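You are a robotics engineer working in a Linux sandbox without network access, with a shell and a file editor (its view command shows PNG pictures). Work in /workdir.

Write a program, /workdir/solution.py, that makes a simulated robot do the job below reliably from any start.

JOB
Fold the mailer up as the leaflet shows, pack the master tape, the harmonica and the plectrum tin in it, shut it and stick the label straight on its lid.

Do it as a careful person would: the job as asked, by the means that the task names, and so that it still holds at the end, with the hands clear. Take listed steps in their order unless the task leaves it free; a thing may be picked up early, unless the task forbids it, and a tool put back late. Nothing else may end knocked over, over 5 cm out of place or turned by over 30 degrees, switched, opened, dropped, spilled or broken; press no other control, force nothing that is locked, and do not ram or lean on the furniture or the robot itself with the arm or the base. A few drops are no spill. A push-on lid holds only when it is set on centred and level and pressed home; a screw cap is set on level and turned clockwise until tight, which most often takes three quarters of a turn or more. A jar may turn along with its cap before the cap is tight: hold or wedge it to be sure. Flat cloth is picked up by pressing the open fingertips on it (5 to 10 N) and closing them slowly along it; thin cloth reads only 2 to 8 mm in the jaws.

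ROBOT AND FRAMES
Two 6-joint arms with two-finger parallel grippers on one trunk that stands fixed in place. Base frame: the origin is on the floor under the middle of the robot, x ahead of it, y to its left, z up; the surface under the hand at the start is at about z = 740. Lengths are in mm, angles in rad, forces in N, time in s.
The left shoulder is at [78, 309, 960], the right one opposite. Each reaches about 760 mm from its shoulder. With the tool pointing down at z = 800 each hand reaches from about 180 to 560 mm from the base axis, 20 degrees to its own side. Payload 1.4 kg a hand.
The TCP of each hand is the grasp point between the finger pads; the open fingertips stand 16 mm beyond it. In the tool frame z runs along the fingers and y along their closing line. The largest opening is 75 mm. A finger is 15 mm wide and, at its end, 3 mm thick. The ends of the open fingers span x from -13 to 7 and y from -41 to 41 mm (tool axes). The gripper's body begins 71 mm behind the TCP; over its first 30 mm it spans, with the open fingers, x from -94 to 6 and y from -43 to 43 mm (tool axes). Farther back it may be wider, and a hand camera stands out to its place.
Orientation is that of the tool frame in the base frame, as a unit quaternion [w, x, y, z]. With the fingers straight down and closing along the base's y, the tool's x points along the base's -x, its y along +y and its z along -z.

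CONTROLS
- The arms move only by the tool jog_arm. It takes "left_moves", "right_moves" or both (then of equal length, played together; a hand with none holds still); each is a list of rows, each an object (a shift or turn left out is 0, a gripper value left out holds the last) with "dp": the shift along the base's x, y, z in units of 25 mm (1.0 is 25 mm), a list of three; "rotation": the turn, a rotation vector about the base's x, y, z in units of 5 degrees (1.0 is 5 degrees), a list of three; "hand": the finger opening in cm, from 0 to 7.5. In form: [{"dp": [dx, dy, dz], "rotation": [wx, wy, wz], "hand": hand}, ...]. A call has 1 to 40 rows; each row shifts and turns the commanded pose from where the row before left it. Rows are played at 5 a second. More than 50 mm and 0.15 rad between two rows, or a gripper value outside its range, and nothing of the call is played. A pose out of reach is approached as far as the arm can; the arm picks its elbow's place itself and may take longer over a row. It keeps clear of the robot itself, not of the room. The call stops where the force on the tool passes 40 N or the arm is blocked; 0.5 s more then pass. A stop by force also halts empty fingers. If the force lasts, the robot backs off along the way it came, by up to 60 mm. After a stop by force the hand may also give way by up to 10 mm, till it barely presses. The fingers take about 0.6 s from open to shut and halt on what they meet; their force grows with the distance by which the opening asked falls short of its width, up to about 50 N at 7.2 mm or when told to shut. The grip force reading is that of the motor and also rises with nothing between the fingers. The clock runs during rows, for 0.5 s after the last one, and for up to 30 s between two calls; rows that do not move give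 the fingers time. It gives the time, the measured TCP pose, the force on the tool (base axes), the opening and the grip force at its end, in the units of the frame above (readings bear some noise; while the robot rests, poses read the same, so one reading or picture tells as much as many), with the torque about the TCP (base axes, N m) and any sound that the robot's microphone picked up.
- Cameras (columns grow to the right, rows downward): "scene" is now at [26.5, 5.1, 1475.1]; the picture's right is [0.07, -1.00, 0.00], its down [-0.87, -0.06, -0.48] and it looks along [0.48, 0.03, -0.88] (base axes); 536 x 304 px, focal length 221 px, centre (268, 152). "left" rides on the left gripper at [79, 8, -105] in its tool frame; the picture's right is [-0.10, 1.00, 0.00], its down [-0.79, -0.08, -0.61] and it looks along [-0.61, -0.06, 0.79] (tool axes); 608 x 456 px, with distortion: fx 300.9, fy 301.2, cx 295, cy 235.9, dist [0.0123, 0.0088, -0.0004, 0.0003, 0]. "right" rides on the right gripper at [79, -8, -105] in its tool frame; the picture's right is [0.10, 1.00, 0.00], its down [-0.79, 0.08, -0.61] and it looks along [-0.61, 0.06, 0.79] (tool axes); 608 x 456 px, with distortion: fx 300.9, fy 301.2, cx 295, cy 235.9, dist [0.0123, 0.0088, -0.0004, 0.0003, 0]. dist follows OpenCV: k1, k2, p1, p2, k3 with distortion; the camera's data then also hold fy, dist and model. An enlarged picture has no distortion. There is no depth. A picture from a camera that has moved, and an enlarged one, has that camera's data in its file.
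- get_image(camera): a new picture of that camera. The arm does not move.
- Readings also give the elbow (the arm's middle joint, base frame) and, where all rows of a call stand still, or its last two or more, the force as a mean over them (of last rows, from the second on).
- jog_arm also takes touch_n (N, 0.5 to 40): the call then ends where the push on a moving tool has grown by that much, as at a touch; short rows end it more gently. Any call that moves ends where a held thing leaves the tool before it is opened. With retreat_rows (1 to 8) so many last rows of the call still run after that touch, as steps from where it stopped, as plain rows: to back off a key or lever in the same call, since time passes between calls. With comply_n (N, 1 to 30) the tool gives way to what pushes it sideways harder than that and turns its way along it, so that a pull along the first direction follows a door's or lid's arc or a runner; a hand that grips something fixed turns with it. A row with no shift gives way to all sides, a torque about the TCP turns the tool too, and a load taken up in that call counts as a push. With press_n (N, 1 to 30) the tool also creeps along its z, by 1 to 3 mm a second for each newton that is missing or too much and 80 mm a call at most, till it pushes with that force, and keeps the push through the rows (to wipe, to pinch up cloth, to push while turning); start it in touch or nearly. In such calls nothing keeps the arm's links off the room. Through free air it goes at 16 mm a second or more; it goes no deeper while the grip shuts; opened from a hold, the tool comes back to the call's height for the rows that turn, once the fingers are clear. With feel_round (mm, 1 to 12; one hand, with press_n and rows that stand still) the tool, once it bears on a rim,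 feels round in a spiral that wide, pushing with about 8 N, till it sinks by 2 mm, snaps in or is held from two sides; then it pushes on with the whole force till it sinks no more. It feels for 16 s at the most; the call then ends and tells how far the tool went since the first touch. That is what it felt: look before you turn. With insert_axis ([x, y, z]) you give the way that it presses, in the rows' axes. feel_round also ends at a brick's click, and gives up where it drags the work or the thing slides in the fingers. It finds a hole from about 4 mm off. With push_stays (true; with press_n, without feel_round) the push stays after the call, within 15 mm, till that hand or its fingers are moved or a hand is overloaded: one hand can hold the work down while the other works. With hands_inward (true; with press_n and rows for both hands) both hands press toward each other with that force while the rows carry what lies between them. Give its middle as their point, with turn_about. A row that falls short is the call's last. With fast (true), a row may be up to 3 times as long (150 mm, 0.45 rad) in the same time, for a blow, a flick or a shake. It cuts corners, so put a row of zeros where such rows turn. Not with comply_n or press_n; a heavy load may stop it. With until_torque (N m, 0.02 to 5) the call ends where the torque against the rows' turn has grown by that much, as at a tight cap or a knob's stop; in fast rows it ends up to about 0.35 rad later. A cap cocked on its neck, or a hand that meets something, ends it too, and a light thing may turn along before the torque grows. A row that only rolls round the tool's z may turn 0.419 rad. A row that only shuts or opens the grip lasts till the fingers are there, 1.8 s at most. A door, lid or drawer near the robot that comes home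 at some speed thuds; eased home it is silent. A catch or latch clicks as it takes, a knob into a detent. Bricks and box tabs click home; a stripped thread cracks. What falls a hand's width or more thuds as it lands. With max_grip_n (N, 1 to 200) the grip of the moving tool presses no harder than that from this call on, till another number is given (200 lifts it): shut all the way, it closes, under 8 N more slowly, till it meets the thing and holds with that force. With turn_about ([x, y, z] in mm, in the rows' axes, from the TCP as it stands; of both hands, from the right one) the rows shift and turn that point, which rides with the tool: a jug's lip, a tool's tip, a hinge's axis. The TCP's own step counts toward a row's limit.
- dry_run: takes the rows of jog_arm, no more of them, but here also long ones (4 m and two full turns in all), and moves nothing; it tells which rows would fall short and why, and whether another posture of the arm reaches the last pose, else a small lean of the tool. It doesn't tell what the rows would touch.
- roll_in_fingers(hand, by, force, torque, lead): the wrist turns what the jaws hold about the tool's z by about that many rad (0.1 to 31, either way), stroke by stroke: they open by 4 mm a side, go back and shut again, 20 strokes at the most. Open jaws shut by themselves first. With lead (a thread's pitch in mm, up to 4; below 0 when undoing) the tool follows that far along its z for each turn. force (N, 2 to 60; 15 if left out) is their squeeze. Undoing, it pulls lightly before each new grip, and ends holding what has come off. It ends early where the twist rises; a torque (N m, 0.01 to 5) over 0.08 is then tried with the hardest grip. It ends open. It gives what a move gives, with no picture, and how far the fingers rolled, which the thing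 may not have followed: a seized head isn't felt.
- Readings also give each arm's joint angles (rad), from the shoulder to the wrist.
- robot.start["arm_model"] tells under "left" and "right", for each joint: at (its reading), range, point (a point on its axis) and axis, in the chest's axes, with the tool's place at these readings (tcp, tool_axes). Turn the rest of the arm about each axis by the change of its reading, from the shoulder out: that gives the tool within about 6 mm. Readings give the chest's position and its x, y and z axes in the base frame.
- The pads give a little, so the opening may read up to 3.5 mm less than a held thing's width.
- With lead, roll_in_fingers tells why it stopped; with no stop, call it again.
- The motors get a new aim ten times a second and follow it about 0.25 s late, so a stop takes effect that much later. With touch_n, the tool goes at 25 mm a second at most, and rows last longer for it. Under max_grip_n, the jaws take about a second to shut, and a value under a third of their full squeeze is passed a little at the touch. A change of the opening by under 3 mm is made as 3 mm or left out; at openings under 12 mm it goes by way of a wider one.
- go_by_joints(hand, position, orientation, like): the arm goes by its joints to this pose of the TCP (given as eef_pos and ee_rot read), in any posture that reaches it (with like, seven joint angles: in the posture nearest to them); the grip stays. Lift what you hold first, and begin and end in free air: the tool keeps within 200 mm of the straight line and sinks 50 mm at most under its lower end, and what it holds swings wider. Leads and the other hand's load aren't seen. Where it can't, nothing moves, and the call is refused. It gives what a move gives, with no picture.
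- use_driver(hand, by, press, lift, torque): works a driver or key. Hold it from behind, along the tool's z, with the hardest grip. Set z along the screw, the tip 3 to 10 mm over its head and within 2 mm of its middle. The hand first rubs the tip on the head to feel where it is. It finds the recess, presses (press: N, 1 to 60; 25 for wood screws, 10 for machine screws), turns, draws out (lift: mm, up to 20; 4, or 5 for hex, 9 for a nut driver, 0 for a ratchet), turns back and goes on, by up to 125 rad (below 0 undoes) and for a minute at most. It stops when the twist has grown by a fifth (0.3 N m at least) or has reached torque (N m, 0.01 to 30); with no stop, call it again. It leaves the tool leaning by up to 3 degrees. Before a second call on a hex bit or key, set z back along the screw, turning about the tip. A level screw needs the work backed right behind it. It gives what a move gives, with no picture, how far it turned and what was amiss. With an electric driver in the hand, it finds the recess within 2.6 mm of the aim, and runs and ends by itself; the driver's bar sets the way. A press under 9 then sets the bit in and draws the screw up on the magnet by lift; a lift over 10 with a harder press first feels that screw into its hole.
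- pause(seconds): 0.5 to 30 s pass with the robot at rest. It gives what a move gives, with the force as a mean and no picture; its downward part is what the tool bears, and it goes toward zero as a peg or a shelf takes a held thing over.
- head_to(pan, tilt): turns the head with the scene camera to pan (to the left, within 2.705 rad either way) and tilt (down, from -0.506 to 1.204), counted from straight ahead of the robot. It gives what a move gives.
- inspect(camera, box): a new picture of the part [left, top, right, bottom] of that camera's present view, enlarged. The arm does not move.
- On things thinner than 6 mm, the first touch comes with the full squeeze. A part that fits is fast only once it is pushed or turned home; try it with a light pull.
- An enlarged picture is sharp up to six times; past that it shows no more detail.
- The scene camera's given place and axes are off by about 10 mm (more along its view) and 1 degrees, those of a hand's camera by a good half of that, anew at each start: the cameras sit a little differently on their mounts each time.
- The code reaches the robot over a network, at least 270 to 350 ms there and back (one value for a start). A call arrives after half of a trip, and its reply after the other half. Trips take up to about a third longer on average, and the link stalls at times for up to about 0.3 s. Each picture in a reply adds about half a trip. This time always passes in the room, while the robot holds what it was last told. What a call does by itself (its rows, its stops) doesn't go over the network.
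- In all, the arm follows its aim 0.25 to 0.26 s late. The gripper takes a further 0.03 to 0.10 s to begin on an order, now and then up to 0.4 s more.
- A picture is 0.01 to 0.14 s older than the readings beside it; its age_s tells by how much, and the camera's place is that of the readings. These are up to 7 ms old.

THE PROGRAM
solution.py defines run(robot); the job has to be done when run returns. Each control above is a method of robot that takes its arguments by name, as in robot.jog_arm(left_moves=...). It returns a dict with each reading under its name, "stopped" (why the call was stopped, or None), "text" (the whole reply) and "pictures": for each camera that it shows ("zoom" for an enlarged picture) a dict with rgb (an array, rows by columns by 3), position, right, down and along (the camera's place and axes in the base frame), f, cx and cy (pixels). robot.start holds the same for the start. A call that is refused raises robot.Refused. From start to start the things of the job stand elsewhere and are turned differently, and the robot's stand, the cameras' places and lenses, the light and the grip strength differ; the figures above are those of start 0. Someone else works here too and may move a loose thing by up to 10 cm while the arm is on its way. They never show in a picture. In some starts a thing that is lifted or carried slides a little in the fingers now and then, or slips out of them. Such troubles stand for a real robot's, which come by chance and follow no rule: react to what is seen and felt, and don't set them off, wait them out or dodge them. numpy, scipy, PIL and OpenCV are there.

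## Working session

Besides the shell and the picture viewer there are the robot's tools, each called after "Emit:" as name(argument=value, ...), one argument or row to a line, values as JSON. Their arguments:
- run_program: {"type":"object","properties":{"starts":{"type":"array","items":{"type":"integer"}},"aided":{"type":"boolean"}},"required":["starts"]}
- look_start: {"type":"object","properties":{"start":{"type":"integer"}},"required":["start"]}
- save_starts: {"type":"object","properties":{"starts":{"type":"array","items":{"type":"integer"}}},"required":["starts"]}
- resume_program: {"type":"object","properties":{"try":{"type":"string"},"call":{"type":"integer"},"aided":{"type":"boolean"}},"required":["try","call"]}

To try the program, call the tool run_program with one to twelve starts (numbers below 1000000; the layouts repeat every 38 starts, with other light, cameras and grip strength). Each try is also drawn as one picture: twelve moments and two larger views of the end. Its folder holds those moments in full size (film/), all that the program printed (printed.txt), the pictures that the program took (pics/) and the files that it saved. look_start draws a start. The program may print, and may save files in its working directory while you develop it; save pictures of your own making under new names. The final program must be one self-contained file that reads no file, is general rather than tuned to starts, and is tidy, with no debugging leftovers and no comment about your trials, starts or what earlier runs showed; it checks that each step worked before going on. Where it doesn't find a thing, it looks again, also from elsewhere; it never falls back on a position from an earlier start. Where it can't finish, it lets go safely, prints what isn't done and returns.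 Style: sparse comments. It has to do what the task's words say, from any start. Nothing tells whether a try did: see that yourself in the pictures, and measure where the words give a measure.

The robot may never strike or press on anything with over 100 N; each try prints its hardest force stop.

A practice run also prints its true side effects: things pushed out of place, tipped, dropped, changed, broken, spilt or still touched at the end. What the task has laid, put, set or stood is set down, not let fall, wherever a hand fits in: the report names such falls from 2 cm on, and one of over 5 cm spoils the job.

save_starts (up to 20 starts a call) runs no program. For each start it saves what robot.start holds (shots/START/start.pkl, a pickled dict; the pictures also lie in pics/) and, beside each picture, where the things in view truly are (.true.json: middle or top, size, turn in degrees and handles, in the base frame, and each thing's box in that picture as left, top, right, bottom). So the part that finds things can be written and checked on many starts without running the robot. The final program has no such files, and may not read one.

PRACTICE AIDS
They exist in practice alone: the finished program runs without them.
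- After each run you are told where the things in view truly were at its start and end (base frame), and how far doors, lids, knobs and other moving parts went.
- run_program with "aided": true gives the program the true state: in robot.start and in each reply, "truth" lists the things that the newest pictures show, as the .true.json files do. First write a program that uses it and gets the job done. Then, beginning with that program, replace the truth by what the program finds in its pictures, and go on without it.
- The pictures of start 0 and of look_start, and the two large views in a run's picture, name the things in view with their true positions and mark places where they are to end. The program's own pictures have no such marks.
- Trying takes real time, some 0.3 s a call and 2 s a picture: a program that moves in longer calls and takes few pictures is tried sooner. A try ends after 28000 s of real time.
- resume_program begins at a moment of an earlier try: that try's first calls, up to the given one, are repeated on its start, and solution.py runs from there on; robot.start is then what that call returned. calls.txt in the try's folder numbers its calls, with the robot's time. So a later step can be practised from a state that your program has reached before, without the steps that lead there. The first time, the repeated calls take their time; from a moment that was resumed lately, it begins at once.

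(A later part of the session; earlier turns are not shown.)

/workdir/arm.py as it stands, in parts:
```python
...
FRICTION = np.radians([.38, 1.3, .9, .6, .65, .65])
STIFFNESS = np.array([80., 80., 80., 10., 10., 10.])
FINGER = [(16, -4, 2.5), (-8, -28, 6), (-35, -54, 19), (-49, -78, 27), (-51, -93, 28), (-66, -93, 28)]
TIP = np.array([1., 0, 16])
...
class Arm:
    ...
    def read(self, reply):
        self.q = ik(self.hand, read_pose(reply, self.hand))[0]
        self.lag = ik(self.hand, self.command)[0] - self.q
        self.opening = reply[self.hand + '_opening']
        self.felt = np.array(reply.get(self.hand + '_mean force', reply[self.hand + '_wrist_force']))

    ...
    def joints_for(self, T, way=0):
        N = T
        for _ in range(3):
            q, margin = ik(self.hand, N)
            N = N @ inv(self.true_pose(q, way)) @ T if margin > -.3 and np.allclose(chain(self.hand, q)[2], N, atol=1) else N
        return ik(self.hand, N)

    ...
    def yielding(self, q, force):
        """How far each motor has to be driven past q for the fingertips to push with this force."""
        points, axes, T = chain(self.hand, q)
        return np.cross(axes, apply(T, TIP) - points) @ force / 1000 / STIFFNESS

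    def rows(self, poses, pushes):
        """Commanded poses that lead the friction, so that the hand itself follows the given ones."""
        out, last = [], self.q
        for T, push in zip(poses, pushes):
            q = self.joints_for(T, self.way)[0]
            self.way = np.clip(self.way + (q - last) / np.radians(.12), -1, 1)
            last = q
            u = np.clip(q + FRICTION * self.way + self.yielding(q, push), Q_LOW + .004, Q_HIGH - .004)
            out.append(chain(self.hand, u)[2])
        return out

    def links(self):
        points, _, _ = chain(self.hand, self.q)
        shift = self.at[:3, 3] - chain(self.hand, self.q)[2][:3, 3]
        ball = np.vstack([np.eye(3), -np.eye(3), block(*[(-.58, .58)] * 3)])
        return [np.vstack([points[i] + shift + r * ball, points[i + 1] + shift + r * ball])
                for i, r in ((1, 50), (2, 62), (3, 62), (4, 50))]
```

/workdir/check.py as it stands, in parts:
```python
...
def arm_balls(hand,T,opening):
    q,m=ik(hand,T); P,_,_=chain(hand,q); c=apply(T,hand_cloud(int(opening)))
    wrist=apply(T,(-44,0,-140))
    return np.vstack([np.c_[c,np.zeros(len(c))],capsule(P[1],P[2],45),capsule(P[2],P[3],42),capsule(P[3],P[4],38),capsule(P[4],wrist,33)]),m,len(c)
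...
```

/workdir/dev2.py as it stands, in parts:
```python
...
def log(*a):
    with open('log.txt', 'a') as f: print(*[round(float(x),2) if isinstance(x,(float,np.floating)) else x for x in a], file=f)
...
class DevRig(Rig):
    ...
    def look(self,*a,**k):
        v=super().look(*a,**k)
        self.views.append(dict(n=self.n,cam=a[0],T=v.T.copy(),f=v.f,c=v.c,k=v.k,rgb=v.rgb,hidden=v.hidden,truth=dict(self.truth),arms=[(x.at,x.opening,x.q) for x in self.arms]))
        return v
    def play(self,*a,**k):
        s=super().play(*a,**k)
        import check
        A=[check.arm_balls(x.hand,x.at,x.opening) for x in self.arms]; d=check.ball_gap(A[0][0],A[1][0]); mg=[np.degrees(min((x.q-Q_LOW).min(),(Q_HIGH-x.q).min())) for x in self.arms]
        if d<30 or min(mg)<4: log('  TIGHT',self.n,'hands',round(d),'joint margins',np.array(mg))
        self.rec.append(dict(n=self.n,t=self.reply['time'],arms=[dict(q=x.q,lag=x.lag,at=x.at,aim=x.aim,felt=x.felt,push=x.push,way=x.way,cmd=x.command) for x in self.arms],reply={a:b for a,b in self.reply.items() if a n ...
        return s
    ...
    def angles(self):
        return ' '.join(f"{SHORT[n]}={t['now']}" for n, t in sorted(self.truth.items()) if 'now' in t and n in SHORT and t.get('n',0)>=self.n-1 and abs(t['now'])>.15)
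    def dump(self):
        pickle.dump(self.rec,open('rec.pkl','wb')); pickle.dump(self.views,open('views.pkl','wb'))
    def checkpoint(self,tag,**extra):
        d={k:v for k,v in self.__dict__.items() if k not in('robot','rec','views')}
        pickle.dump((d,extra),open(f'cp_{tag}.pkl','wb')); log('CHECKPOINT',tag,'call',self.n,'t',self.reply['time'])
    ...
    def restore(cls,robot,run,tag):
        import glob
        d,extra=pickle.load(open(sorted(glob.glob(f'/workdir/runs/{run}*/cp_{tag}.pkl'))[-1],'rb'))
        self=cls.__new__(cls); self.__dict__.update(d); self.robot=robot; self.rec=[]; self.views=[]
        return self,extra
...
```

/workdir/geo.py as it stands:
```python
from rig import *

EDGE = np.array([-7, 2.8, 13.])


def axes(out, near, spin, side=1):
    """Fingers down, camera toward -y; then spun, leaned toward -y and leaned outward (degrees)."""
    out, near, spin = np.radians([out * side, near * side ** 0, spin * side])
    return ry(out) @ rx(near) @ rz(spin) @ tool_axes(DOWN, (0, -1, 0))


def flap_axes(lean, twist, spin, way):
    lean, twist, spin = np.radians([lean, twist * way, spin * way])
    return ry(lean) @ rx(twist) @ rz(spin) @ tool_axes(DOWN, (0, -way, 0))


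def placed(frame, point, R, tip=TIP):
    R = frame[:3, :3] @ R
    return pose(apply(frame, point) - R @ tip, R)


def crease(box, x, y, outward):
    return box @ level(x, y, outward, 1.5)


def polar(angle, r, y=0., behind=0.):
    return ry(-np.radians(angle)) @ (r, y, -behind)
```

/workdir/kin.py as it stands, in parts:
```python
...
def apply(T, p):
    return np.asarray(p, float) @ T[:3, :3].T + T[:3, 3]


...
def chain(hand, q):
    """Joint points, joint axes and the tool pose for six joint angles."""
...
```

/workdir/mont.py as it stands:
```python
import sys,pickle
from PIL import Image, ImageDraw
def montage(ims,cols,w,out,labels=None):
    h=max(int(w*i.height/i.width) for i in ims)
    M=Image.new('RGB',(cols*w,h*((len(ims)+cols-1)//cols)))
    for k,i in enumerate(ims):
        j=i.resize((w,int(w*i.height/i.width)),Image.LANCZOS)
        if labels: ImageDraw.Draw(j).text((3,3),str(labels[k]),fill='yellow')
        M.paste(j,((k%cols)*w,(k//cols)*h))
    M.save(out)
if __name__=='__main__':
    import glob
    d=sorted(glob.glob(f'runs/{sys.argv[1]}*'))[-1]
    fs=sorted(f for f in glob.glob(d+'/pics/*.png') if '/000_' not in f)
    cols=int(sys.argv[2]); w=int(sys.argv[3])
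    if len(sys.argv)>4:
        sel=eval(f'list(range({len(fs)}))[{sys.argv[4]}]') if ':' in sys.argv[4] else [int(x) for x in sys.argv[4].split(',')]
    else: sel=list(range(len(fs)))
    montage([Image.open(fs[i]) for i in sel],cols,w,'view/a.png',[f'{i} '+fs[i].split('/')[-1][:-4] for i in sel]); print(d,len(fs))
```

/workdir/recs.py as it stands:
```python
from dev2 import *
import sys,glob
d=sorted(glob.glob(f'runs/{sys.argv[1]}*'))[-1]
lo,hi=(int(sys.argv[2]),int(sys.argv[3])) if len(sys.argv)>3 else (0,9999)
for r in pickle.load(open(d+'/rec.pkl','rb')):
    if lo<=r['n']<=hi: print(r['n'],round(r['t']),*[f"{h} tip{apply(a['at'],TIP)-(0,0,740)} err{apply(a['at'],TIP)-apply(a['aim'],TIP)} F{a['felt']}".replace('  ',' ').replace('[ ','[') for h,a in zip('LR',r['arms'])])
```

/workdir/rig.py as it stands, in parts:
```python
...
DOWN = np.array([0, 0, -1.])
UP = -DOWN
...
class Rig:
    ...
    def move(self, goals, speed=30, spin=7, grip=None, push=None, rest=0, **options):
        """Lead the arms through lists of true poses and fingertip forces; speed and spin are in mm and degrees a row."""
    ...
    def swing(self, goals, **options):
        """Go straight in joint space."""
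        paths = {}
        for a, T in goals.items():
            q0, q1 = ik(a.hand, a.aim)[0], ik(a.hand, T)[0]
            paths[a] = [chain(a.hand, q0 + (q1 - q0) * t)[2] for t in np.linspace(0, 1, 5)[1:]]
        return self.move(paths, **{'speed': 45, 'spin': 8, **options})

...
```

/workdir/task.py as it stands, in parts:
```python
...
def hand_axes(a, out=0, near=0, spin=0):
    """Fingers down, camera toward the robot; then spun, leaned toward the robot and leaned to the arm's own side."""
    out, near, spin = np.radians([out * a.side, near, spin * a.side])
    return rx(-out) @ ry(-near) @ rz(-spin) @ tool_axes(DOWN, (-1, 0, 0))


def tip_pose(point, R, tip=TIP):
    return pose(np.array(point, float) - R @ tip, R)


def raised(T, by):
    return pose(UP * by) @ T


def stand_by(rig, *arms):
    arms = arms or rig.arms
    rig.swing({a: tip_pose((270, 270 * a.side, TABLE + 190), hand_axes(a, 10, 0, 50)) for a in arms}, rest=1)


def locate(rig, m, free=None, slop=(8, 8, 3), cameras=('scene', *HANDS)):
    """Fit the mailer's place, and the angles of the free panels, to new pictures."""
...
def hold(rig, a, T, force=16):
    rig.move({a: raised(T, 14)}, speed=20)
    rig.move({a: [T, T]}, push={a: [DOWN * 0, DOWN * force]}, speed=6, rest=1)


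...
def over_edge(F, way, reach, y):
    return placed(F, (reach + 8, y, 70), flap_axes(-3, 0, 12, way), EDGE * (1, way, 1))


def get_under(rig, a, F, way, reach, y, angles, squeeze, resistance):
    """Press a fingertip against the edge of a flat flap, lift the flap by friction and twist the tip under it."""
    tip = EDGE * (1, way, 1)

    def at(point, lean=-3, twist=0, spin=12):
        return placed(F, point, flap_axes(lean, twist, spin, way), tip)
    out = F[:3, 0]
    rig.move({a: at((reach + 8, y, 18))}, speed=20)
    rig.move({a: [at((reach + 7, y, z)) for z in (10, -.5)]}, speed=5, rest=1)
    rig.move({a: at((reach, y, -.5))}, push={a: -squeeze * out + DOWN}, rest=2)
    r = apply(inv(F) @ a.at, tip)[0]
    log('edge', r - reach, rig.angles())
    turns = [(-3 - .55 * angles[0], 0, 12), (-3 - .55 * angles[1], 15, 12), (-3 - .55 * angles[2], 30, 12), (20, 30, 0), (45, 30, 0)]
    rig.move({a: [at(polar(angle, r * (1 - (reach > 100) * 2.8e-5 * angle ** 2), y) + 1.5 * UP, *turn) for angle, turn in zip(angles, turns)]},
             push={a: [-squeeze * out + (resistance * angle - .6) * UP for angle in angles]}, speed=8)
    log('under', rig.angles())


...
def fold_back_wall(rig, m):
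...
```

View /workdir/runs/023_start21/film.png

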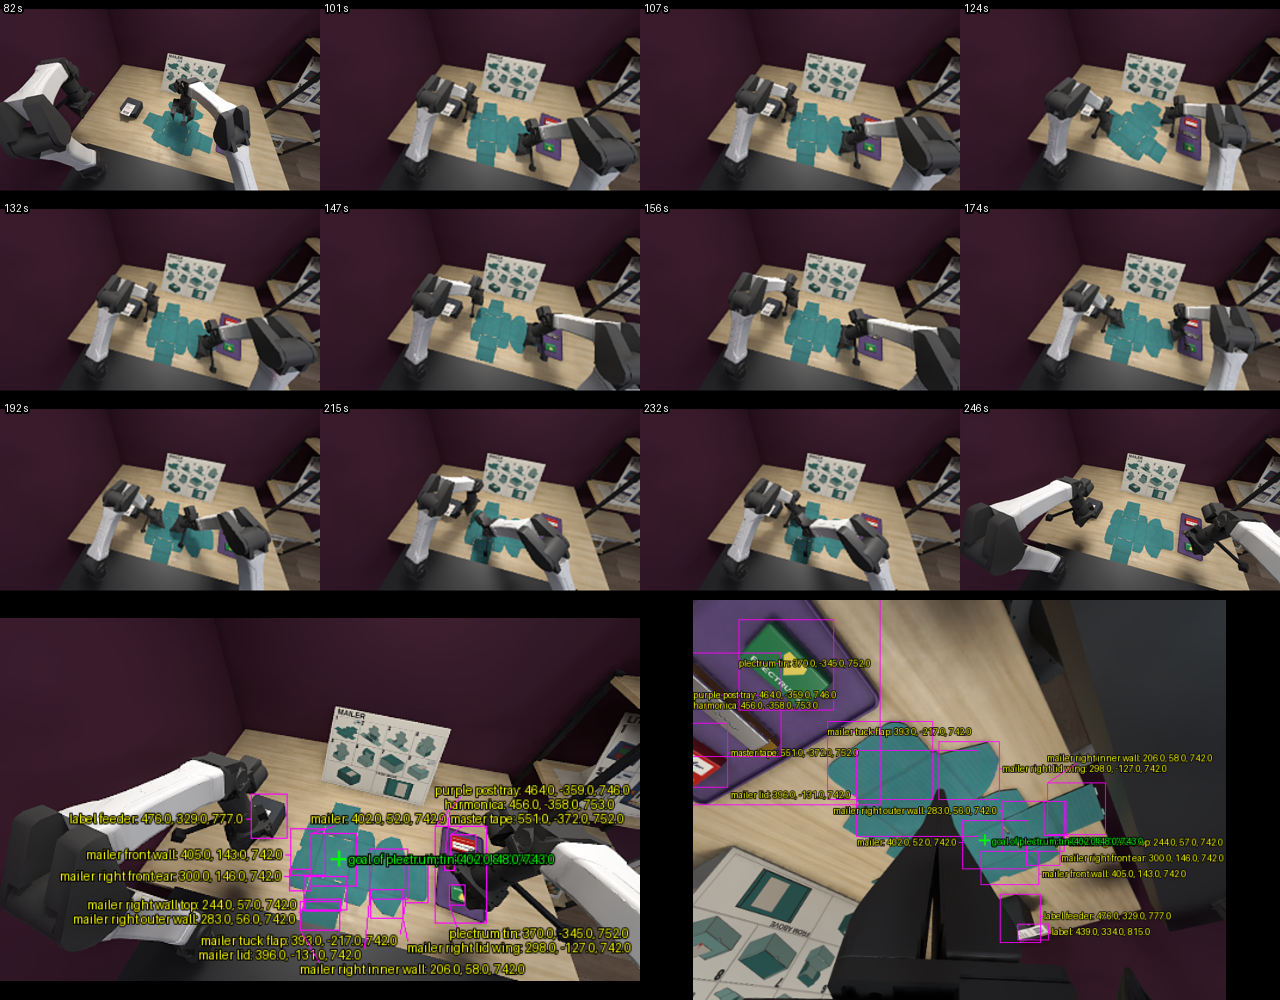

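```bash
cd /workdir && python3 recs.py 023 83 110
```

```text
84 164 L tip[406.7 64.3 67.6] err[-2.2 1.1 -4.4] F[-2.  0.9 1.3] R tip[399.8 -263.3  67. ] err[-1.6 -0.5 -1.8] F[-3.1 0.  0.8]
85 166 L tip[403.5 65.8 13.3] err[-5.4 2.6 -2.7] F[-1.9 -0.1 0.4] R tip[402.9 -263.1  67.6] err[1.5 -0.2 -1.1] F[-2.3 -1.3 0.2]
86 169 L tip[409.5 64.3 -1.3] err[0.6 1.1 -3.3] F[-2.9 2.7 19.9] R tip[403.2 -263.  67.7] err[1.8 -0.1 -1. ] F[-3.4 -0.6 -0.1]
87 171 L tip[409.6 64.4 -1.3] err[0.7 1.2 -3.3] F[-2.1 3.8 20.4] R tip[396.2 -264.7  16.9] err[-5.2 -1.8 0.1] F[-0.1 0.4 0.6]
88 173 L tip[409.6 64.3 -1.3] err[0.7 1.1 -3.3] F[-2.  2.3 20.3] R tip[400.4 -262.1  -2.7] err[-1. -0.3 -1. ] F[1. -1.4 4.1]
89 174 L tip[409.5 64.4 -1.3] err[0.6 1.2 -3.3] F[-1.8 3. 19.7] R tip[398.8 -251.3  -2.4] err[-2.7 3.6 -0.6] F[-0.6 -3.1 -1.1]
90 179 L tip[409.5 64.3 -1.3] err[0.6 1.1 -3.3] F[-2.  3.4 20. ] R tip[393.2 -222.2  67.2] err[-10.5  8.  -3.1] F[-0.9 -0.5 1.9]
91 183 L tip[409.5 64.3 -1.3] err[0.6 1.1 -3.3] F[-1.4 1.9 19.3] R tip[409.1 -98.6 180.7] err[-2.2 -0.6 1.9] F[2.6 -0.6 -0.8]
93 194 L tip[409.6 64.2 -1.3] err[0.7 1. -3.3] F[-1.9 2.7 19.9] R tip[391.2 34.6 15.8] err[-22.3 -5.3 -25.1] F[-2. -1.5 1. ]
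94 197 L tip[409.5 64.2 -1.3] err[0.6 1.1 -3.3] F[-1.7 3.8 18.7] R tip[419.6 -113.5  91.7] err[8.6 0.4 1.8] F[-0.4 0.1 -1.1]
95 200 L tip[410.7 61.1 72.2] err[1.8 -2.  0.2] F[-0.5 -0.9 -1.1] R tip[416.7 -115.1  90.4] err[5.7 -1.2 0.4] F[-1.2 1.2 -0.1]
96 204 L tip[269.6 270.8 190.3] err[-0.4 0.8 0.3] F[2.3 0.4 1.6] R tip[271.1 -270.2 190.6] err[1.1 -0.2 0.6] F[-1.1 -1.6 -1.3]
100 209 L tip[430.1 190.1 66.1] err[-2.3 0.1 -2.6] F[-2.8 0.3 -0.8] R tip[221.3 71.3 125.4] err[-3.5 -7. -6.6] F[-1.2 -2.8 -0.6]
101 211 L tip[433.3 189.1 66.7] err[0.9 -1. -2. ] F[-3.8 1.3 0. ] R tip[366.6 55.  68.8] err[2. -6.1 -3.2] F[-0.8 -3. -0.1]
102 213 L tip[433.5 188.9 66.7] err[1.1 -1.2 -2.1] F[-3.2 2.5 0.6] R tip[372.5 27.5 12.3] err[-1.7 -8.4 -3.7] F[-1.7 0.7 0.6]
103 215 L tip[433.7 188.8 66.7] err[1.3 -1.3 -2.1] F[-3.7 1.4 0.8] R tip[366.8 31.9 -3. ] err[0. 0. 0.] F[-1.3 0. 19.4]
104 217 L tip[428. 190.9 14.5] err[-4.3 0.8 -2.3] F[-0.3 -1.1 0.5] R tip[366.6 30.7 -3.7] err[-0.3 -1.1 -0.7] F[-1.1 0.5 19.9]
105 219 L tip[431.4 188.1 -0.7] err[-0.9 -0.9 1.1] F[0.7 0.4 5.1] R tip[366.9 30.7 -3.7] err[0. -1.2 -0.7] F[0.4 1. 20.5]
106 220 L tip[430.4 177.2 -1. ] err[-1.9 -4.9 0.7] F[-2.6 6.8 3. ] R tip[366.9 30.3 -3.6] err[0. -1.6 -0.6] F[-1.  0.2 20.6]
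107 223 L tip[433.2 149.  14.6] err[0. 0. 0.] F[-2.4 1.  0.2] R tip[372.9 31.2  3.3] err[6. -0.6 6.3] F[-0.7 -2.3 5.8]
109 234 L tip[415.1 61.1 15.1] err[-16.5 -3.2 -23.2] F[-2.2 0.8 1.2] R tip[373.3 31.7  3.9] err[6.5 -0.2 6.9] F[-0.8 -1.4 1.8]
110 237 L tip[431.6 169.8 112.1] err[-1.7 -3.4 -1. ] F[-0.2 0.3 -0.8] R tip[373.2 31.7  3.9] err[6.4 -0.1 6.9] F[-0.2 -0.9 1.9]
```

```bash
cd /workdir && cat runs/019*/log.txt | head -8; python3 - <<'E'
from check import *
r=[r for r in pickle.load(open('runs/023_start21/rec.pkl','rb')) if r['n']==107][0]
A=[arm_balls(h,a['at'],0) for h,a in zip(HANDS,r['arms'])]
from scipy.spatial.distance import cdist
D=cdist(A[0][0][:,:3],A[1][0][:,:3])-A[0][0][:,3:]-A[1][0][:,3]
i,j=np.unravel_index(D.argmin(),D.shape); print(D.min(),A[0][0][i],apply(inv(r['arms'][0]['at']),A[0][0][i,:3]),A[1][0][j],apply(inv(r['arms'][1]['at']),A[1][0][j,:3]))
for h,a in zip(HANDS,r['arms']): print(chain(h,a['q'])[0], np.degrees(a['q']),a['at'])
E
cat > solution.py <<'E'
import sys
sys.path.insert(0,'/workdir')
from dev2 import *
import task
from task import *
task.log=log
def run(robot):
    g,e=DevRig.restore(robot,'022','flat'); L,R=g.arms; m=e['m']
    try:
        F = crease(m.T, 0, 56.5, 90); a=R; reach=245; y=5; way=1
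        rest = tip_pose(apply(m.T, (0, -12, 2)), hand_axes(L, 55))
        g.swing({L: raised(rest, 70), R: over_edge(F, 1, 245, 5)})
        hold(g, L, rest, 18)
        tip = EDGE * (1, way, 1)
        def at(point, lean=-3, twist=0, spin=12):
            return placed(F, point, flap_axes(lean, twist, spin, way), tip)
        out = F[:3, 0]
        def st(tag,pic=True):
            if pic: g.look('right',(200,170,400,320))
            log(tag,g.n,apply(inv(F)@a.at,tip),F[:3,:3].T@a.felt,g.angles())
        g.move({a: at((reach + 8, y, 18))}, speed=20)
        g.move({a: [at((reach + 7, y, z)) for z in (10, -.5)]}, speed=5, rest=1); st('down')
        g.move({a: at((reach, y, -.5))}, push={a: -4 * out + DOWN}, rest=2); st('push')
        r = apply(inv(F) @ a.at, tip)[0]
        for z in (3,6,10,15,22,30):
            g.move({a:at((np.sqrt(r*r-z*z),y,z),-3-z/8)},push={a:-4*out-.3*UP},speed=4); st(f'z{z}')
    finally: g.dump()
E
```

```text
a 54 [237.    0.5  -0.1] F [0.3 0.6 3.1] 
push 55 [225.4   2.    0.4] F [ 4.  -2.3  2.1] 
up 56 [217.8   2.2  51.7] F [4.7 0.3 3.9] innerR=12.6 outerR=8.1 topR=13.0
in 57 [139.7  10.7  22.9] F [ 6.9 -2.1  3.2] innerR=7.5 outerR=23.9 topR=9.3
fold35 58 [134.7   9.   31.5] F [ 4.1  1.7 -1.1] innerR=2.6 outerR=31.6 topR=4.1
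rel35 59 [139.4   9.3  23.4] F [ 2.6 -1.6  3.2] innerR=5.3 outerR=24.8 topR=7.5
fold45 60 [126.9   6.6  40.2] F [ 4.4  1.  -1.5] innerR=-2.1 outerR=41.8 topR=-0.8
rel45 61 [138.4   8.1  24.2] F [ 2.4 -2.9  2.6] innerR=3.9 outerR=27.5 topR=5.8
15.405988922729218 [415.8  89.5 854.3   0. ] [-36.9 -44.  -86. ] [408.5  78.6 862.4   0. ] [-94.  44. -66.]
[[  60.   300.   960. ]
 [  77.7  290.8  960. ]
 [ 200.6  226.7 1184.7]
 [ 362.9  142.2 1011.2]
 [ 386.8  129.7  942.3]
 [ 401.4  130.5  910.2]] [ 27.5  31.6 115.6  11.4 102.2   9.3] [[ -0.9   0.2   0.4 427.8]
 [  0.3   1.    0.1 147.7]
 [ -0.4   0.2  -0.9 769.7]
 [  0.    0.    0.    1. ]]
[[  60.  -300.   960. ]
 [  71.1 -283.4  960. ]
 [ 167.1 -140.3 1160. ]
 [ 275.1   20.7  998.5]
 [ 290.7   44.   930. ]
 [ 310.9   44.8  901.1]] [ 56.1  40.8 102.8  14.1 117.5  52.9] [[ -0.8  -0.    0.5 365.1]
 [ -0.    1.   -0.   31.6]
 [ -0.5  -0.   -0.8 757.3]
 [  0.    0.    0.    1. ]]
```

Emit:
resume_program(
  try="022_start21",
  call=82,
  aided=true,
)

```text
start 21: the program ran to its end; ended at 186 s after 20 calls; force stops 0; side effects: post box is still touched; post box flap is still touched; picture: runs/024_start21/film.png
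truly, at the start (base frame, mm): mailer middle [402.0, -11.0, 741.0], turned -102.0 degrees; master tape middle [550.0, -368.0, 752.0], turned 83.0 degrees; mailer inside top [406.0, -12.0, 743.0], turned -102.0 degrees; harmonica middle [455.0, -352.0, 753.0], turned 76.0 degrees; plectrum tin middle [369.0, -336.0, 752.0], turned 86.0 degrees; label middle [439.0, 334.0, 815.0], turned -97.0 degrees; label feeder middle [476.0, 329.0, 777.0], turned -97.0 degrees; mailer left inner wall middle [443.0, 181.0, 741.0], turned to 0.0 degrees (shut 90.0, open 0.0); purple post tray middle [463.0, -353.0, 746.0], turned 80.0 degrees; mailer left wall top middle [435.0, 144.0, 741.0], turned to 0.0 degrees (shut 90.0, open 0.0); mailer left front ear middle [335.0, 111.0, 741.0], turned to -0.0 degrees (shut 90.0, open 0.0); mailer left outer wall middle [427.0, 106.0, 741.0], turned to -0.0 degrees (shut 90.0, open 0.0); mailer right inner wall middle [362.0, -203.0, 741.0], turned to 0.0 degrees (shut 90.0, open 0.0); mailer front wall middle [313.0, 8.0, 741.0], turned to 0.0 degrees (shut 90.0, open 0.0); mailer left back ear middle [513.0, 74.0, 741.0], turned to 0.0 degrees (shut 90.0, open 0.0)
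truly, at the end (base frame, mm): mailer middle [402.0, 54.0, 741.0], turned 179.0 degrees; master tape middle [551.0, -372.0, 752.0], turned 85.0 degrees; mailer inside top [402.0, 50.0, 743.0], turned 179.0 degrees; harmonica middle [456.0, -358.0, 753.0], turned 78.0 degrees; plectrum tin middle [370.0, -345.0, 752.0], turned 88.0 degrees; label middle [439.0, 334.0, 815.0], turned -97.0 degrees; mailer tuck flap middle [397.0, -214.0, 766.0], turned to 1.7 degrees (shut 90.0, open 0.0); mailer front wall middle [404.0, 145.0, 742.0], turned to 0.0 degrees (shut 90.0, open 0.0); mailer back wall middle [400.0, -38.0, 744.0], turned to 3.4 degrees (shut 90.0, open 0.0); mailer right outer wall middle [283.0, 56.0, 742.0], turned to 0.0 degrees (shut 90.0, open 0.0); mailer right front ear middle [299.0, 146.0, 742.0], turned to 0.1 degrees (shut 90.0, open 0.0); mailer lid middle [399.0, -128.0, 753.0], turned to 4.3 degrees (shut 90.0, open 0.0); mailer left outer wall middle [521.0, 51.0, 741.0], turned to 0.0 degrees (shut 90.0, open 0.0); mailer left front ear middle [509.0, 142.0, 742.0], turned to 0.0 degrees (shut 90.0, open 0.0); purple post tray middle [464.0, -359.0, 746.0], turned 82.0 degrees; mailer right lid wing middle [300.0, -126.0, 753.0], turned to 0.0 degrees (shut 90.0, open 0.0)
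truly, parts that move: mailer left inner wall turns from 90 (shut) to 0 (open) degrees: 0 at the start, 0 to 0 on the way, 0 at the end; mailer left wall top turns from 90 (shut) to 0 (open) degrees: 0 at the start, 0 to 0 on the way, 0 at the end; mailer left front ear turns from 90 (shut) to 0 (open) degrees: -0 at the start, -0 to -0 on the way, 0 at the end; mailer left outer wall turns from 90 (shut) to 0 (open) degrees: -0 at the start, -0 to -0 on the way, 0 at the end; mailer right inner wall turns from 90 (shut) to 0 (open) degrees: 0 at the start, 0 to 0 on the way, 0 at the end; mailer front wall turns from 90 (shut) to 0 (open) degrees: 0 at the start, 0 to 0 on the way, 0 at the end; mailer left back ear turns from 90 (shut) to 0 (open) degrees: 0 at the start, 0 to 0 on the way, 0 at the end; mailer right front ear turns from 90 (shut) to 0 (open) degrees: 0.1 at the start, 0.1 to 0.1 on the way, 0.1 at the end
```

```bash
cd /workdir && cat $(ls -d runs/* | tail -1)/log.txt; python3 mont.py 024 4 400 -8:
```

```text
down 88 [252.7   4.2  -1.6] [0.3 0.2 0.5] tuck=0.3
push 90 [241.5   2.4  -1.3] [ 3.  -0.1 -0.8] tuck=0.3
z3 92 [241.1   2.3   2. ] [ 3.5 -1.3 -1.2] back=0.2 lid=0.7 tuck=0.3
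z6 94 [240.9   2.4   3.2] [ 4.3 -0.7 -2.3] back=0.4 lid=0.9 tuck=0.3
z10 96 [240.7   2.5   8. ] [ 5.  -0.6 -1.9] back=1.0 lid=1.5 tuck=0.3
z15 98 [240.5   2.6  12.4] [ 4.4 -0.6 -1.6] back=1.6 lid=2.2 tuck=0.7
z22 100 [240.    2.5  19.4] [ 4.4 -0.3 -2.4] back=2.4 lid=3.1 tuck=1.2
z30 102 [239.    2.5  28. ] [ 4.7 -1.2 -2.3] back=3.4 lid=4.3 tuck=1.7
runs/024_start21 9
```

View /workdir/view/a.png

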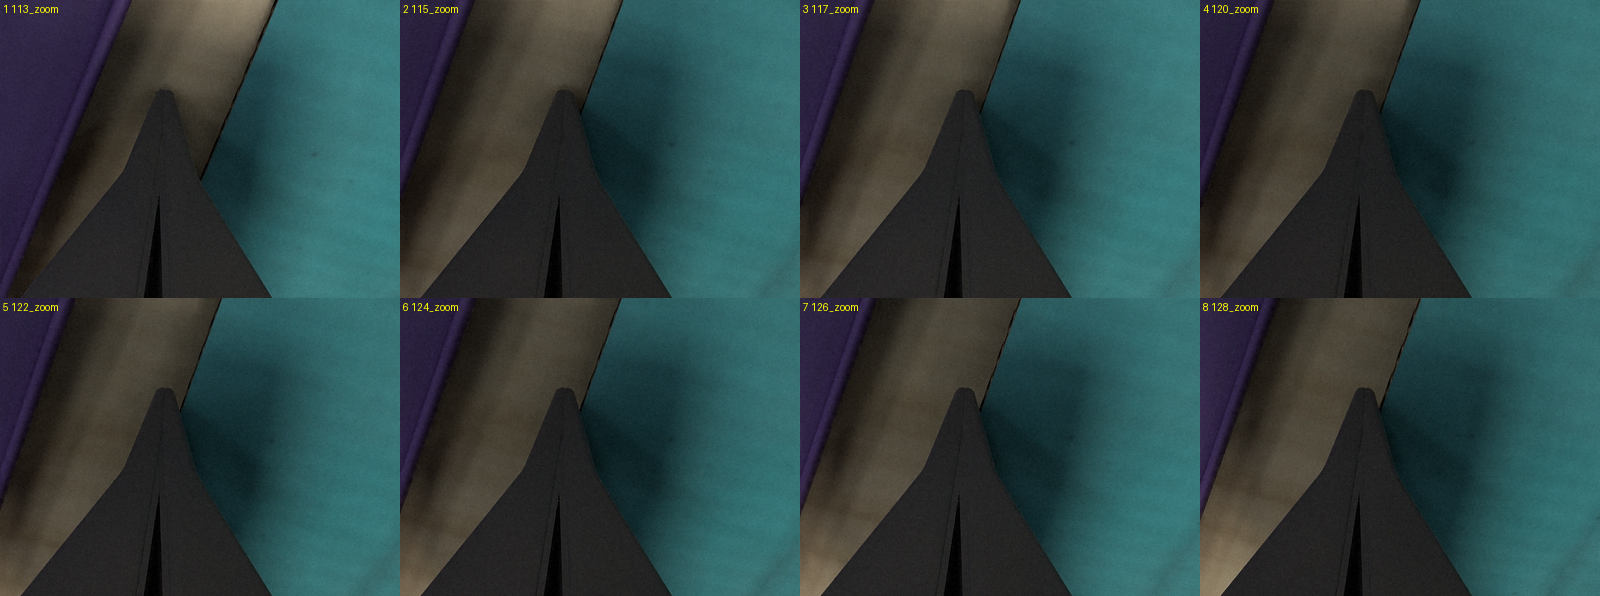

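```bash
cd /workdir && cat > solution.py <<'E'
import sys
sys.path.insert(0,'/workdir')
from dev2 import *
import task
from task import *
def run(robot):
    g,e=DevRig.restore(robot,'022','flat'); L,R=g.arms
    g.swing({a:tip_pose((330,300*a.side,980),hand_axes(a,0,10,0)) for a in g.arms},rest=4)
    for j in range(6):
        out=[]
        for n,v in ((2,-4),(6,-3),(1,0),(1,6),(2,6),(2,4)):
            q0={a:ik(a.hand,a.command)[0] for a in g.arms}
            if n==1 and v==0: v=6
            d=np.zeros(6); d[j]=np.radians(v)*(-1 if j in(0,1,2) else 1)*(.5 if j<3 else 1)
            g.play({a:[chain(a.hand,q0[a]+d*(k+1))[2] for k in range(n)] for a in g.arms},{})
            q1=[a.q.copy() for a in g.arms]
            g.play({a:[a.command] for a in g.arms},{},rest=3)
            out.append(f'n{n} v{np.degrees(d[j]):.1f}: '+' '.join(f'{np.degrees(a.q-q)[j]:.2f}' for a,q in zip(g.arms,q1))+f' lag {np.degrees(R.lag[j]):.2f}')
        log(j,' | '.join(out))
E
```

```text
(no output)
```

Emit:
resume_program(
  try="022_start21",
  call=82,
)

```text
start 21: the program ran to its end; ended at 276 s after 73 calls; force stops 0; side effects: none; picture: runs/025_start21/film.png
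truly, at the start (base frame, mm): mailer middle [402.0, -11.0, 741.0], turned -102.0 degrees; master tape middle [550.0, -368.0, 752.0], turned 83.0 degrees; mailer inside top [406.0, -12.0, 743.0], turned -102.0 degrees; harmonica middle [455.0, -352.0, 753.0], turned 76.0 degrees; plectrum tin middle [369.0, -336.0, 752.0], turned 86.0 degrees; label middle [439.0, 334.0, 815.0], turned -97.0 degrees; label feeder middle [476.0, 329.0, 777.0], turned -97.0 degrees; mailer left inner wall middle [443.0, 181.0, 741.0], turned to 0.0 degrees (shut 90.0, open 0.0); purple post tray middle [463.0, -353.0, 746.0], turned 80.0 degrees; mailer left wall top middle [435.0, 144.0, 741.0], turned to 0.0 degrees (shut 90.0, open 0.0); mailer left front ear middle [335.0, 111.0, 741.0], turned to -0.0 degrees (shut 90.0, open 0.0); mailer left outer wall middle [427.0, 106.0, 741.0], turned to -0.0 degrees (shut 90.0, open 0.0); mailer right inner wall middle [362.0, -203.0, 741.0], turned to 0.0 degrees (shut 90.0, open 0.0); mailer front wall middle [313.0, 8.0, 741.0], turned to 0.0 degrees (shut 90.0, open 0.0); mailer left back ear middle [513.0, 74.0, 741.0], turned to 0.0 degrees (shut 90.0, open 0.0)
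truly, at the end (base frame, mm): mailer middle [402.0, 54.0, 742.0], turned 179.0 degrees; master tape middle [551.0, -372.0, 752.0], turned 85.0 degrees; mailer inside top [402.0, 50.0, 743.0], turned 179.0 degrees; harmonica middle [456.0, -358.0, 753.0], turned 78.0 degrees; plectrum tin middle [370.0, -345.0, 752.0], turned 88.0 degrees; label middle [439.0, 334.0, 815.0], turned -97.0 degrees; label feeder middle [476.0, 329.0, 777.0], turned -97.0 degrees; mailer tuck flap middle [397.0, -215.0, 742.0], turned to 0.3 degrees (shut 90.0, open 0.0); purple post tray middle [464.0, -359.0, 746.0], turned 82.0 degrees; mailer right front ear middle [299.0, 147.0, 742.0], turned to 0.1 degrees (shut 90.0, open 0.0); mailer right lid wing middle [300.0, -126.0, 741.0], turned to -0.0 degrees (shut 90.0, open 0.0); mailer front wall middle [404.0, 146.0, 742.0], turned to -0.0 degrees (shut 90.0, open 0.0); mailer lid middle [398.0, -128.0, 742.0], turned to -0.0 degrees (shut 90.0, open 0.0); mailer right outer wall middle [283.0, 56.0, 742.0], turned to -0.0 degrees (shut 90.0, open 0.0); mailer left lid wing middle [497.0, -130.0, 742.0], turned to 0.2 degrees (shut 90.0, open 0.0); mailer left front ear middle [509.0, 143.0, 741.0], turned to -0.0 degrees (shut 90.0, open 0.0)
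truly, parts that move: mailer left inner wall turns from 90 (shut) to 0 (open) degrees: 0 at the start, 0 to 0 on the way, 0 at the end; mailer left wall top turns from 90 (shut) to 0 (open) degrees: 0 at the start, 0 to 0 on the way, 0 at the end; mailer left front ear turns from 90 (shut) to 0 (open) degrees: -0 at the start, -0 to -0 on the way, -0 at the end; mailer left outer wall turns from 90 (shut) to 0 (open) degrees: -0 at the start, -0 to -0 on the way, -0 at the end; mailer right inner wall turns from 90 (shut) to 0 (open) degrees: 0 at the start, 0 to 0 on the way, 0 at the end; mailer front wall turns from 90 (shut) to 0 (open) degrees: 0 at the start, 0 to 0 on the way, -0 at the end; mailer left back ear turns from 90 (shut) to 0 (open) degrees: 0 at the start, 0 to 0 on the way, 0 at the end; mailer right front ear turns from 90 (shut) to 0 (open) degrees: 0.1 at the start, 0.1 to 0.1 on the way, 0.1 at the end
```

```bash
cd /workdir && cat $(ls -d runs/* | tail -1)/log.txt
```

```text
0 n2 v2.0: 0.09 0.06 lag 0.55 | n6 v1.5: 0.05 0.04 lag 0.64 | n1 v-3.0: -0.10 -0.12 lag -0.28 | n1 v-3.0: -0.12 -0.03 lag -0.34 | n2 v-3.0: -0.04 -0.14 lag 0.05 | n2 v-2.0: -0.06 -0.07 lag -0.12
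1 n2 v2.0: 0.02 0.02 lag 0.14 | n6 v1.5: 0.11 0.02 lag 0.29 | n1 v-3.0: -0.46 -0.29 lag -1.33 | n1 v-3.0: -0.07 0.02 lag -1.29 | n2 v-3.0: -0.10 0.00 lag -1.39 | n2 v-2.0: -0.00 -0.02 lag -1.24
2 n2 v2.0: 0.05 0.12 lag 1.44 | n6 v1.5: 0.08 0.23 lag 1.38 | n1 v-3.0: -0.09 -0.06 lag -0.62 | n1 v-3.0: -0.14 0.01 lag -0.66 | n2 v-3.0: 0.01 -0.09 lag -0.52 | n2 v-2.0: 0.01 0.01 lag -0.80
3 n2 v-4.0: -1.17 -1.08 lag -0.76 | n6 v-3.0: -0.66 -0.60 lag -1.30 | n1 v6.0: 1.31 1.11 lag 0.42 | n1 v6.0: 1.25 1.29 lag 0.72 | n2 v6.0: 1.45 1.55 lag 0.70 | n2 v4.0: 1.28 1.27 lag 0.48
4 n2 v-4.0: -0.69 -0.57 lag -0.69 | n6 v-3.0: -1.08 -1.08 lag -0.66 | n1 v6.0: 0.82 0.71 lag 0.52 | n1 v6.0: 1.15 1.17 lag 0.72 | n2 v6.0: 1.61 1.38 lag 0.84 | n2 v4.0: 1.04 0.76 lag 0.91
5 n2 v-4.0: -1.09 -0.98 lag -0.22 | n6 v-3.0: -0.68 -1.07 lag -0.10 | n1 v6.0: 1.45 1.46 lag 0.61 | n1 v6.0: 1.33 1.66 lag 0.66 | n2 v6.0: 1.77 1.49 lag 1.13 | n2 v4.0: 0.99 0.93 lag 1.26
```

```bash
cd /workdir && python3 - <<'E'
s=open('arm.py').read()
old=s[s.index("    def rows(self"):s.index("    def links(self")]
new='''    def rows(self, poses, pushes):
        """Commanded poses that lead the joints' friction and delay, so that the hand itself follows the given ones."""
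        path, drive = [self.q], []
        for T, push in zip(poses, pushes):
            q = self.joints_for(T, self.way)[0]
            self.way = np.clip(self.way + (q - path[-1]) / np.radians(.12), -1, 1)
            path.append(q)
            drive.append(q + FRICTION * self.way + self.yielding(q, push))
        for i in range(len(drive) - 1):
            drive[i] += DELAY * (path[i + 2] - path[i]) / 2
        return [chain(self.hand, np.clip(u, Q_LOW + .004, Q_HIGH - .004))[2] for u in drive]

'''
s=s.replace(old,new).replace("FINGER = [","DELAY = np.array([.3, .3, .3, .75, .75, .75])\nFINGER = [")
open('arm.py','w').write(s)
s=open('task.py').read()
s=s.replace("for angle in angles]}, speed=8)","for angle in angles]}, speed=8, spin=5)")
open('task.py','w').write(s)
E
cat > solution.py <<'E'
import sys
sys.path.insert(0,'/workdir')
from dev2 import *
import task
from task import *
task.log=log
def run(robot):
    g,e=DevRig.restore(robot,'022','flat'); L,R=g.arms; m=e['m']
    try:
        g.look('scene',(230,120,330,200))
        mv=g.move
        def move(*a,**k):
            r=mv(*a,**k)
            if R.at[2,3]<1000: g.look('right')
            return r
        g.move=move
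        fold_back_wall(g,m)
        del g.move
        stand_by(g); locate(g,m,{'back':20,'lid':8})
        g.checkpoint('back',m=m)
    finally: g.dump()
E
```

```text
(no output)
```

Emit:
resume_program(
  try="022_start21",
  call=82,
  aided=true,
)

```text
start 21: the program ran to its end; ended at 212 s after 28 calls; force stops 0; side effects: none; picture: runs/026_start21/film.png
truly, at the start (base frame, mm): mailer middle [402.0, -11.0, 741.0], turned -102.0 degrees; master tape middle [550.0, -368.0, 752.0], turned 83.0 degrees; mailer inside top [406.0, -12.0, 743.0], turned -102.0 degrees; harmonica middle [455.0, -352.0, 753.0], turned 76.0 degrees; plectrum tin middle [369.0, -336.0, 752.0], turned 86.0 degrees; label middle [439.0, 334.0, 815.0], turned -97.0 degrees; label feeder middle [476.0, 329.0, 777.0], turned -97.0 degrees; mailer left inner wall middle [443.0, 181.0, 741.0], turned to 0.0 degrees (shut 90.0, open 0.0); purple post tray middle [463.0, -353.0, 746.0], turned 80.0 degrees; mailer left wall top middle [435.0, 144.0, 741.0], turned to 0.0 degrees (shut 90.0, open 0.0); mailer left front ear middle [335.0, 111.0, 741.0], turned to -0.0 degrees (shut 90.0, open 0.0); mailer left outer wall middle [427.0, 106.0, 741.0], turned to -0.0 degrees (shut 90.0, open 0.0); mailer right inner wall middle [362.0, -203.0, 741.0], turned to 0.0 degrees (shut 90.0, open 0.0); mailer front wall middle [313.0, 8.0, 741.0], turned to 0.0 degrees (shut 90.0, open 0.0); mailer left back ear middle [513.0, 74.0, 741.0], turned to 0.0 degrees (shut 90.0, open 0.0)
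truly, at the end (base frame, mm): mailer middle [402.0, 53.0, 741.0], turned 179.0 degrees; master tape middle [551.0, -372.0, 752.0], turned 85.0 degrees; mailer inside top [402.0, 49.0, 743.0], turned 179.0 degrees; harmonica middle [456.0, -358.0, 753.0], turned 78.0 degrees; plectrum tin middle [370.0, -345.0, 752.0], turned 88.0 degrees; label middle [439.0, 334.0, 815.0], turned -97.0 degrees; mailer right front ear middle [299.0, 146.0, 742.0], turned to 0.1 degrees (shut 90.0, open 0.0); mailer tuck flap middle [397.0, -216.0, 743.0], turned to 0.9 degrees (shut 90.0, open 0.0); mailer right lid wing middle [300.0, -127.0, 742.0], turned to 0.0 degrees (shut 90.0, open 0.0); label feeder middle [476.0, 329.0, 777.0], turned -97.0 degrees; mailer front wall middle [404.0, 145.0, 742.0], turned to 0.0 degrees (shut 90.0, open 0.0); mailer lid middle [399.0, -129.0, 742.0], turned to 0.4 degrees (shut 90.0, open 0.0); mailer right wall top middle [244.0, 56.0, 742.0], turned to 0.0 degrees (shut 90.0, open 0.0); mailer right outer wall middle [283.0, 56.0, 742.0], turned to 0.0 degrees (shut 90.0, open 0.0); purple post tray middle [464.0, -359.0, 746.0], turned 82.0 degrees; mailer right inner wall middle [206.0, 57.0, 742.0], turned to 0.0 degrees (shut 90.0, open 0.0)
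truly, parts that move: mailer left inner wall turns from 90 (shut) to 0 (open) degrees: 0 at the start, 0 to 0 on the way, 0 at the end; mailer left wall top turns from 90 (shut) to 0 (open) degrees: 0 at the start, 0 to 0 on the way, -0 at the end; mailer left front ear turns from 90 (shut) to 0 (open) degrees: -0 at the start, -0 to -0 on the way, 0 at the end; mailer left outer wall turns from 90 (shut) to 0 (open) degrees: -0 at the start, -0 to -0 on the way, 0 at the end; mailer right inner wall turns from 90 (shut) to 0 (open) degrees: 0 at the start, 0 to 0 on the way, 0 at the end; mailer front wall turns from 90 (shut) to 0 (open) degrees: 0 at the start, 0 to 0.1 on the way, 0 at the end; mailer left back ear turns from 90 (shut) to 0 (open) degrees: 0 at the start, 0 to 0.2 on the way, 0.2 at the end; mailer right front ear turns from 90 (shut) to 0 (open) degrees: 0.1 at the start, 0.1 to 0.1 on the way, 0.1 at the end
```

```bash
cd /workdir && cat $(ls -d runs/* | tail -1)/log.txt; python3 mont.py 026 4 400 -9:-1
```

```text
edge -3.79 tuck=0.3
under lid=0.4 tuck=0.9
sweep (63, 200, 5, 72, 15, 1) bearL=0.2
sweep (141, 60, 5, 42, 15, 10) bearL=0.2 lid=0.4
sweep (40, 140, 5, 55, 15, 0) wingL=0.2 lid=0.4 tuck=0.9
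locate [408.5  50.2] 179.0 {'back': 83, 'lid': 0} moved [ 0.2  1.  -0.1] sd [1.6 1.4 0.2 5.4 7.5] 473 1079
CHECKPOINT back call 110 t 210.8
runs/026_start21 16
```

View /workdir/view/a.png

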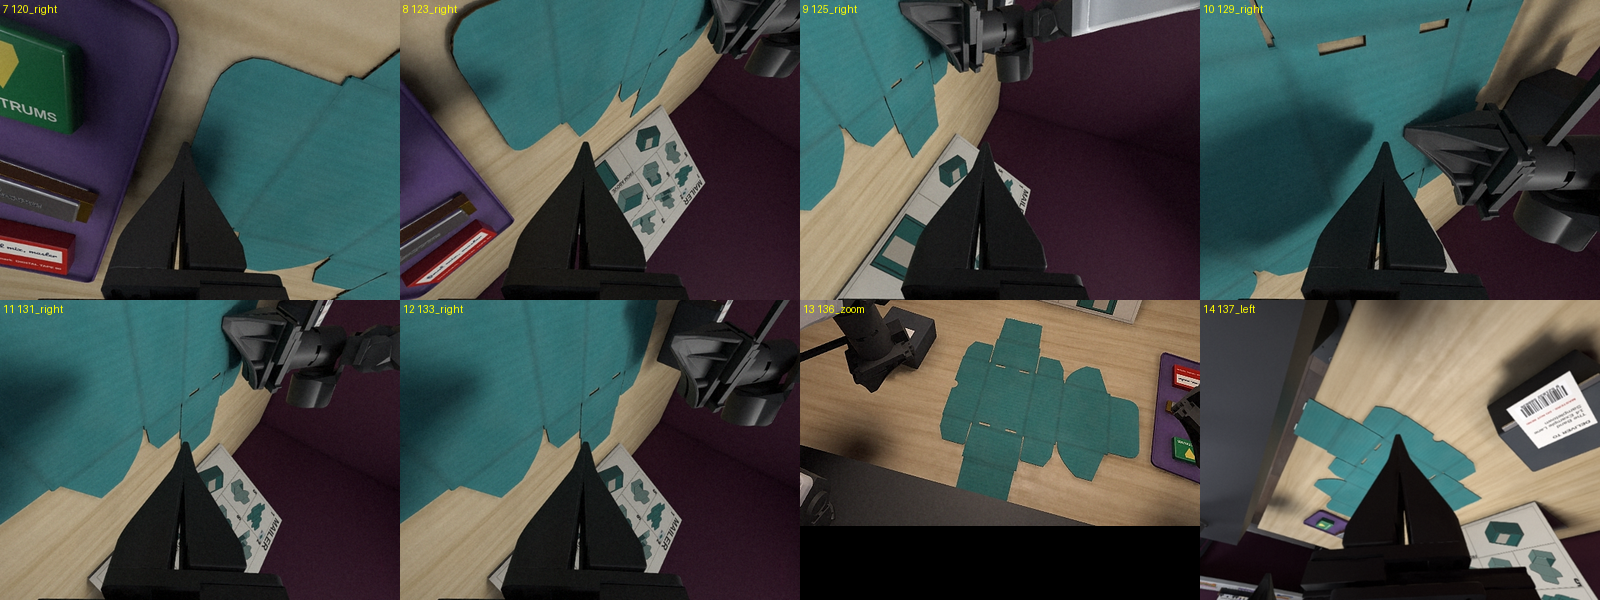

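```bash
cd /workdir && cat > solution.py <<'E'
import sys
sys.path.insert(0,'/workdir')
from dev2 import *
import task
from task import *
task.log=log
def run(robot):
    g,e=DevRig.restore(robot,'022','flat'); L,R=g.arms; m=e['m']
    try:
        F = crease(m.T, 0, 56.5, 90); a=R; reach=245; y=5; way=1
        rest = tip_pose(apply(m.T, (0, -12, 2)), hand_axes(L, 55))
        g.swing({L: raised(rest, 70), R: over_edge(F, 1, 245, 5)})
        hold(g, L, rest, 18)
        tip = EDGE * (1, way, 1)
        def at(point, lean=-3, twist=0, spin=12):
            return placed(F, point, flap_axes(lean, twist, spin, way), tip)
        out = F[:3, 0]
        def st(tag,pic=True):
            if pic: g.look('right',(200,170,400,320))
            log(tag,g.n,apply(inv(F)@a.at,tip),F[:3,:3].T@a.felt,g.angles())
        def attempt(steps,N=4,pic=False,t0=(-3,0,12)):
            g.move({a: [raised(a.aim,15),at((reach + 8, y, 40),*t0),at((reach + 8, y, 18),*t0)]}, push={a:0*UP},speed=20)
            g.move({a: [at((reach + 7, y, z),*t0) for z in (10, -.5)]}, speed=5, rest=1)
            g.move({a: at((reach, y, -.5),*t0)}, push={a: -N * out + DOWN}, rest=2); st('push',not pic)
            r = apply(inv(F) @ a.at, tip)[0]
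            for z,*k in steps:
                g.move({a:at((np.sqrt(r*r-z*z)-z*z/900,y,z),*k)},push={a:-N*out-.3*UP},speed=6,spin=4); st(f'z{z} {k}',pic)
                if 'back' not in g.angles() and z>12: break
        attempt([(17,-5,0,12),(24,-6,8,12),(30,-7,15,12),(36,-8,22,12),(43,-8,30,12),(47,0,30,8),(50,10,30,4),(55,20,30,0),(62,30,30,0),(69,38,30,0),(76,45,30,0)],pic=True)
        attempt([(12,-3,0,12),(15,-3,15,12),(18,-3,30,12),(20,-3,40,12),(22,10,40,6),(25,20,40,0),(30,35,40,0),(40,45,40,0)])
        attempt([(12,-3,0,12),(15,-3,15,12),(18,-3,30,12),(20,10,30,12),(22,20,30,12),(25,35,30,12),(35,45,30,12)],N=6)
    finally: g.dump()
E
```

```text
(no output)
```

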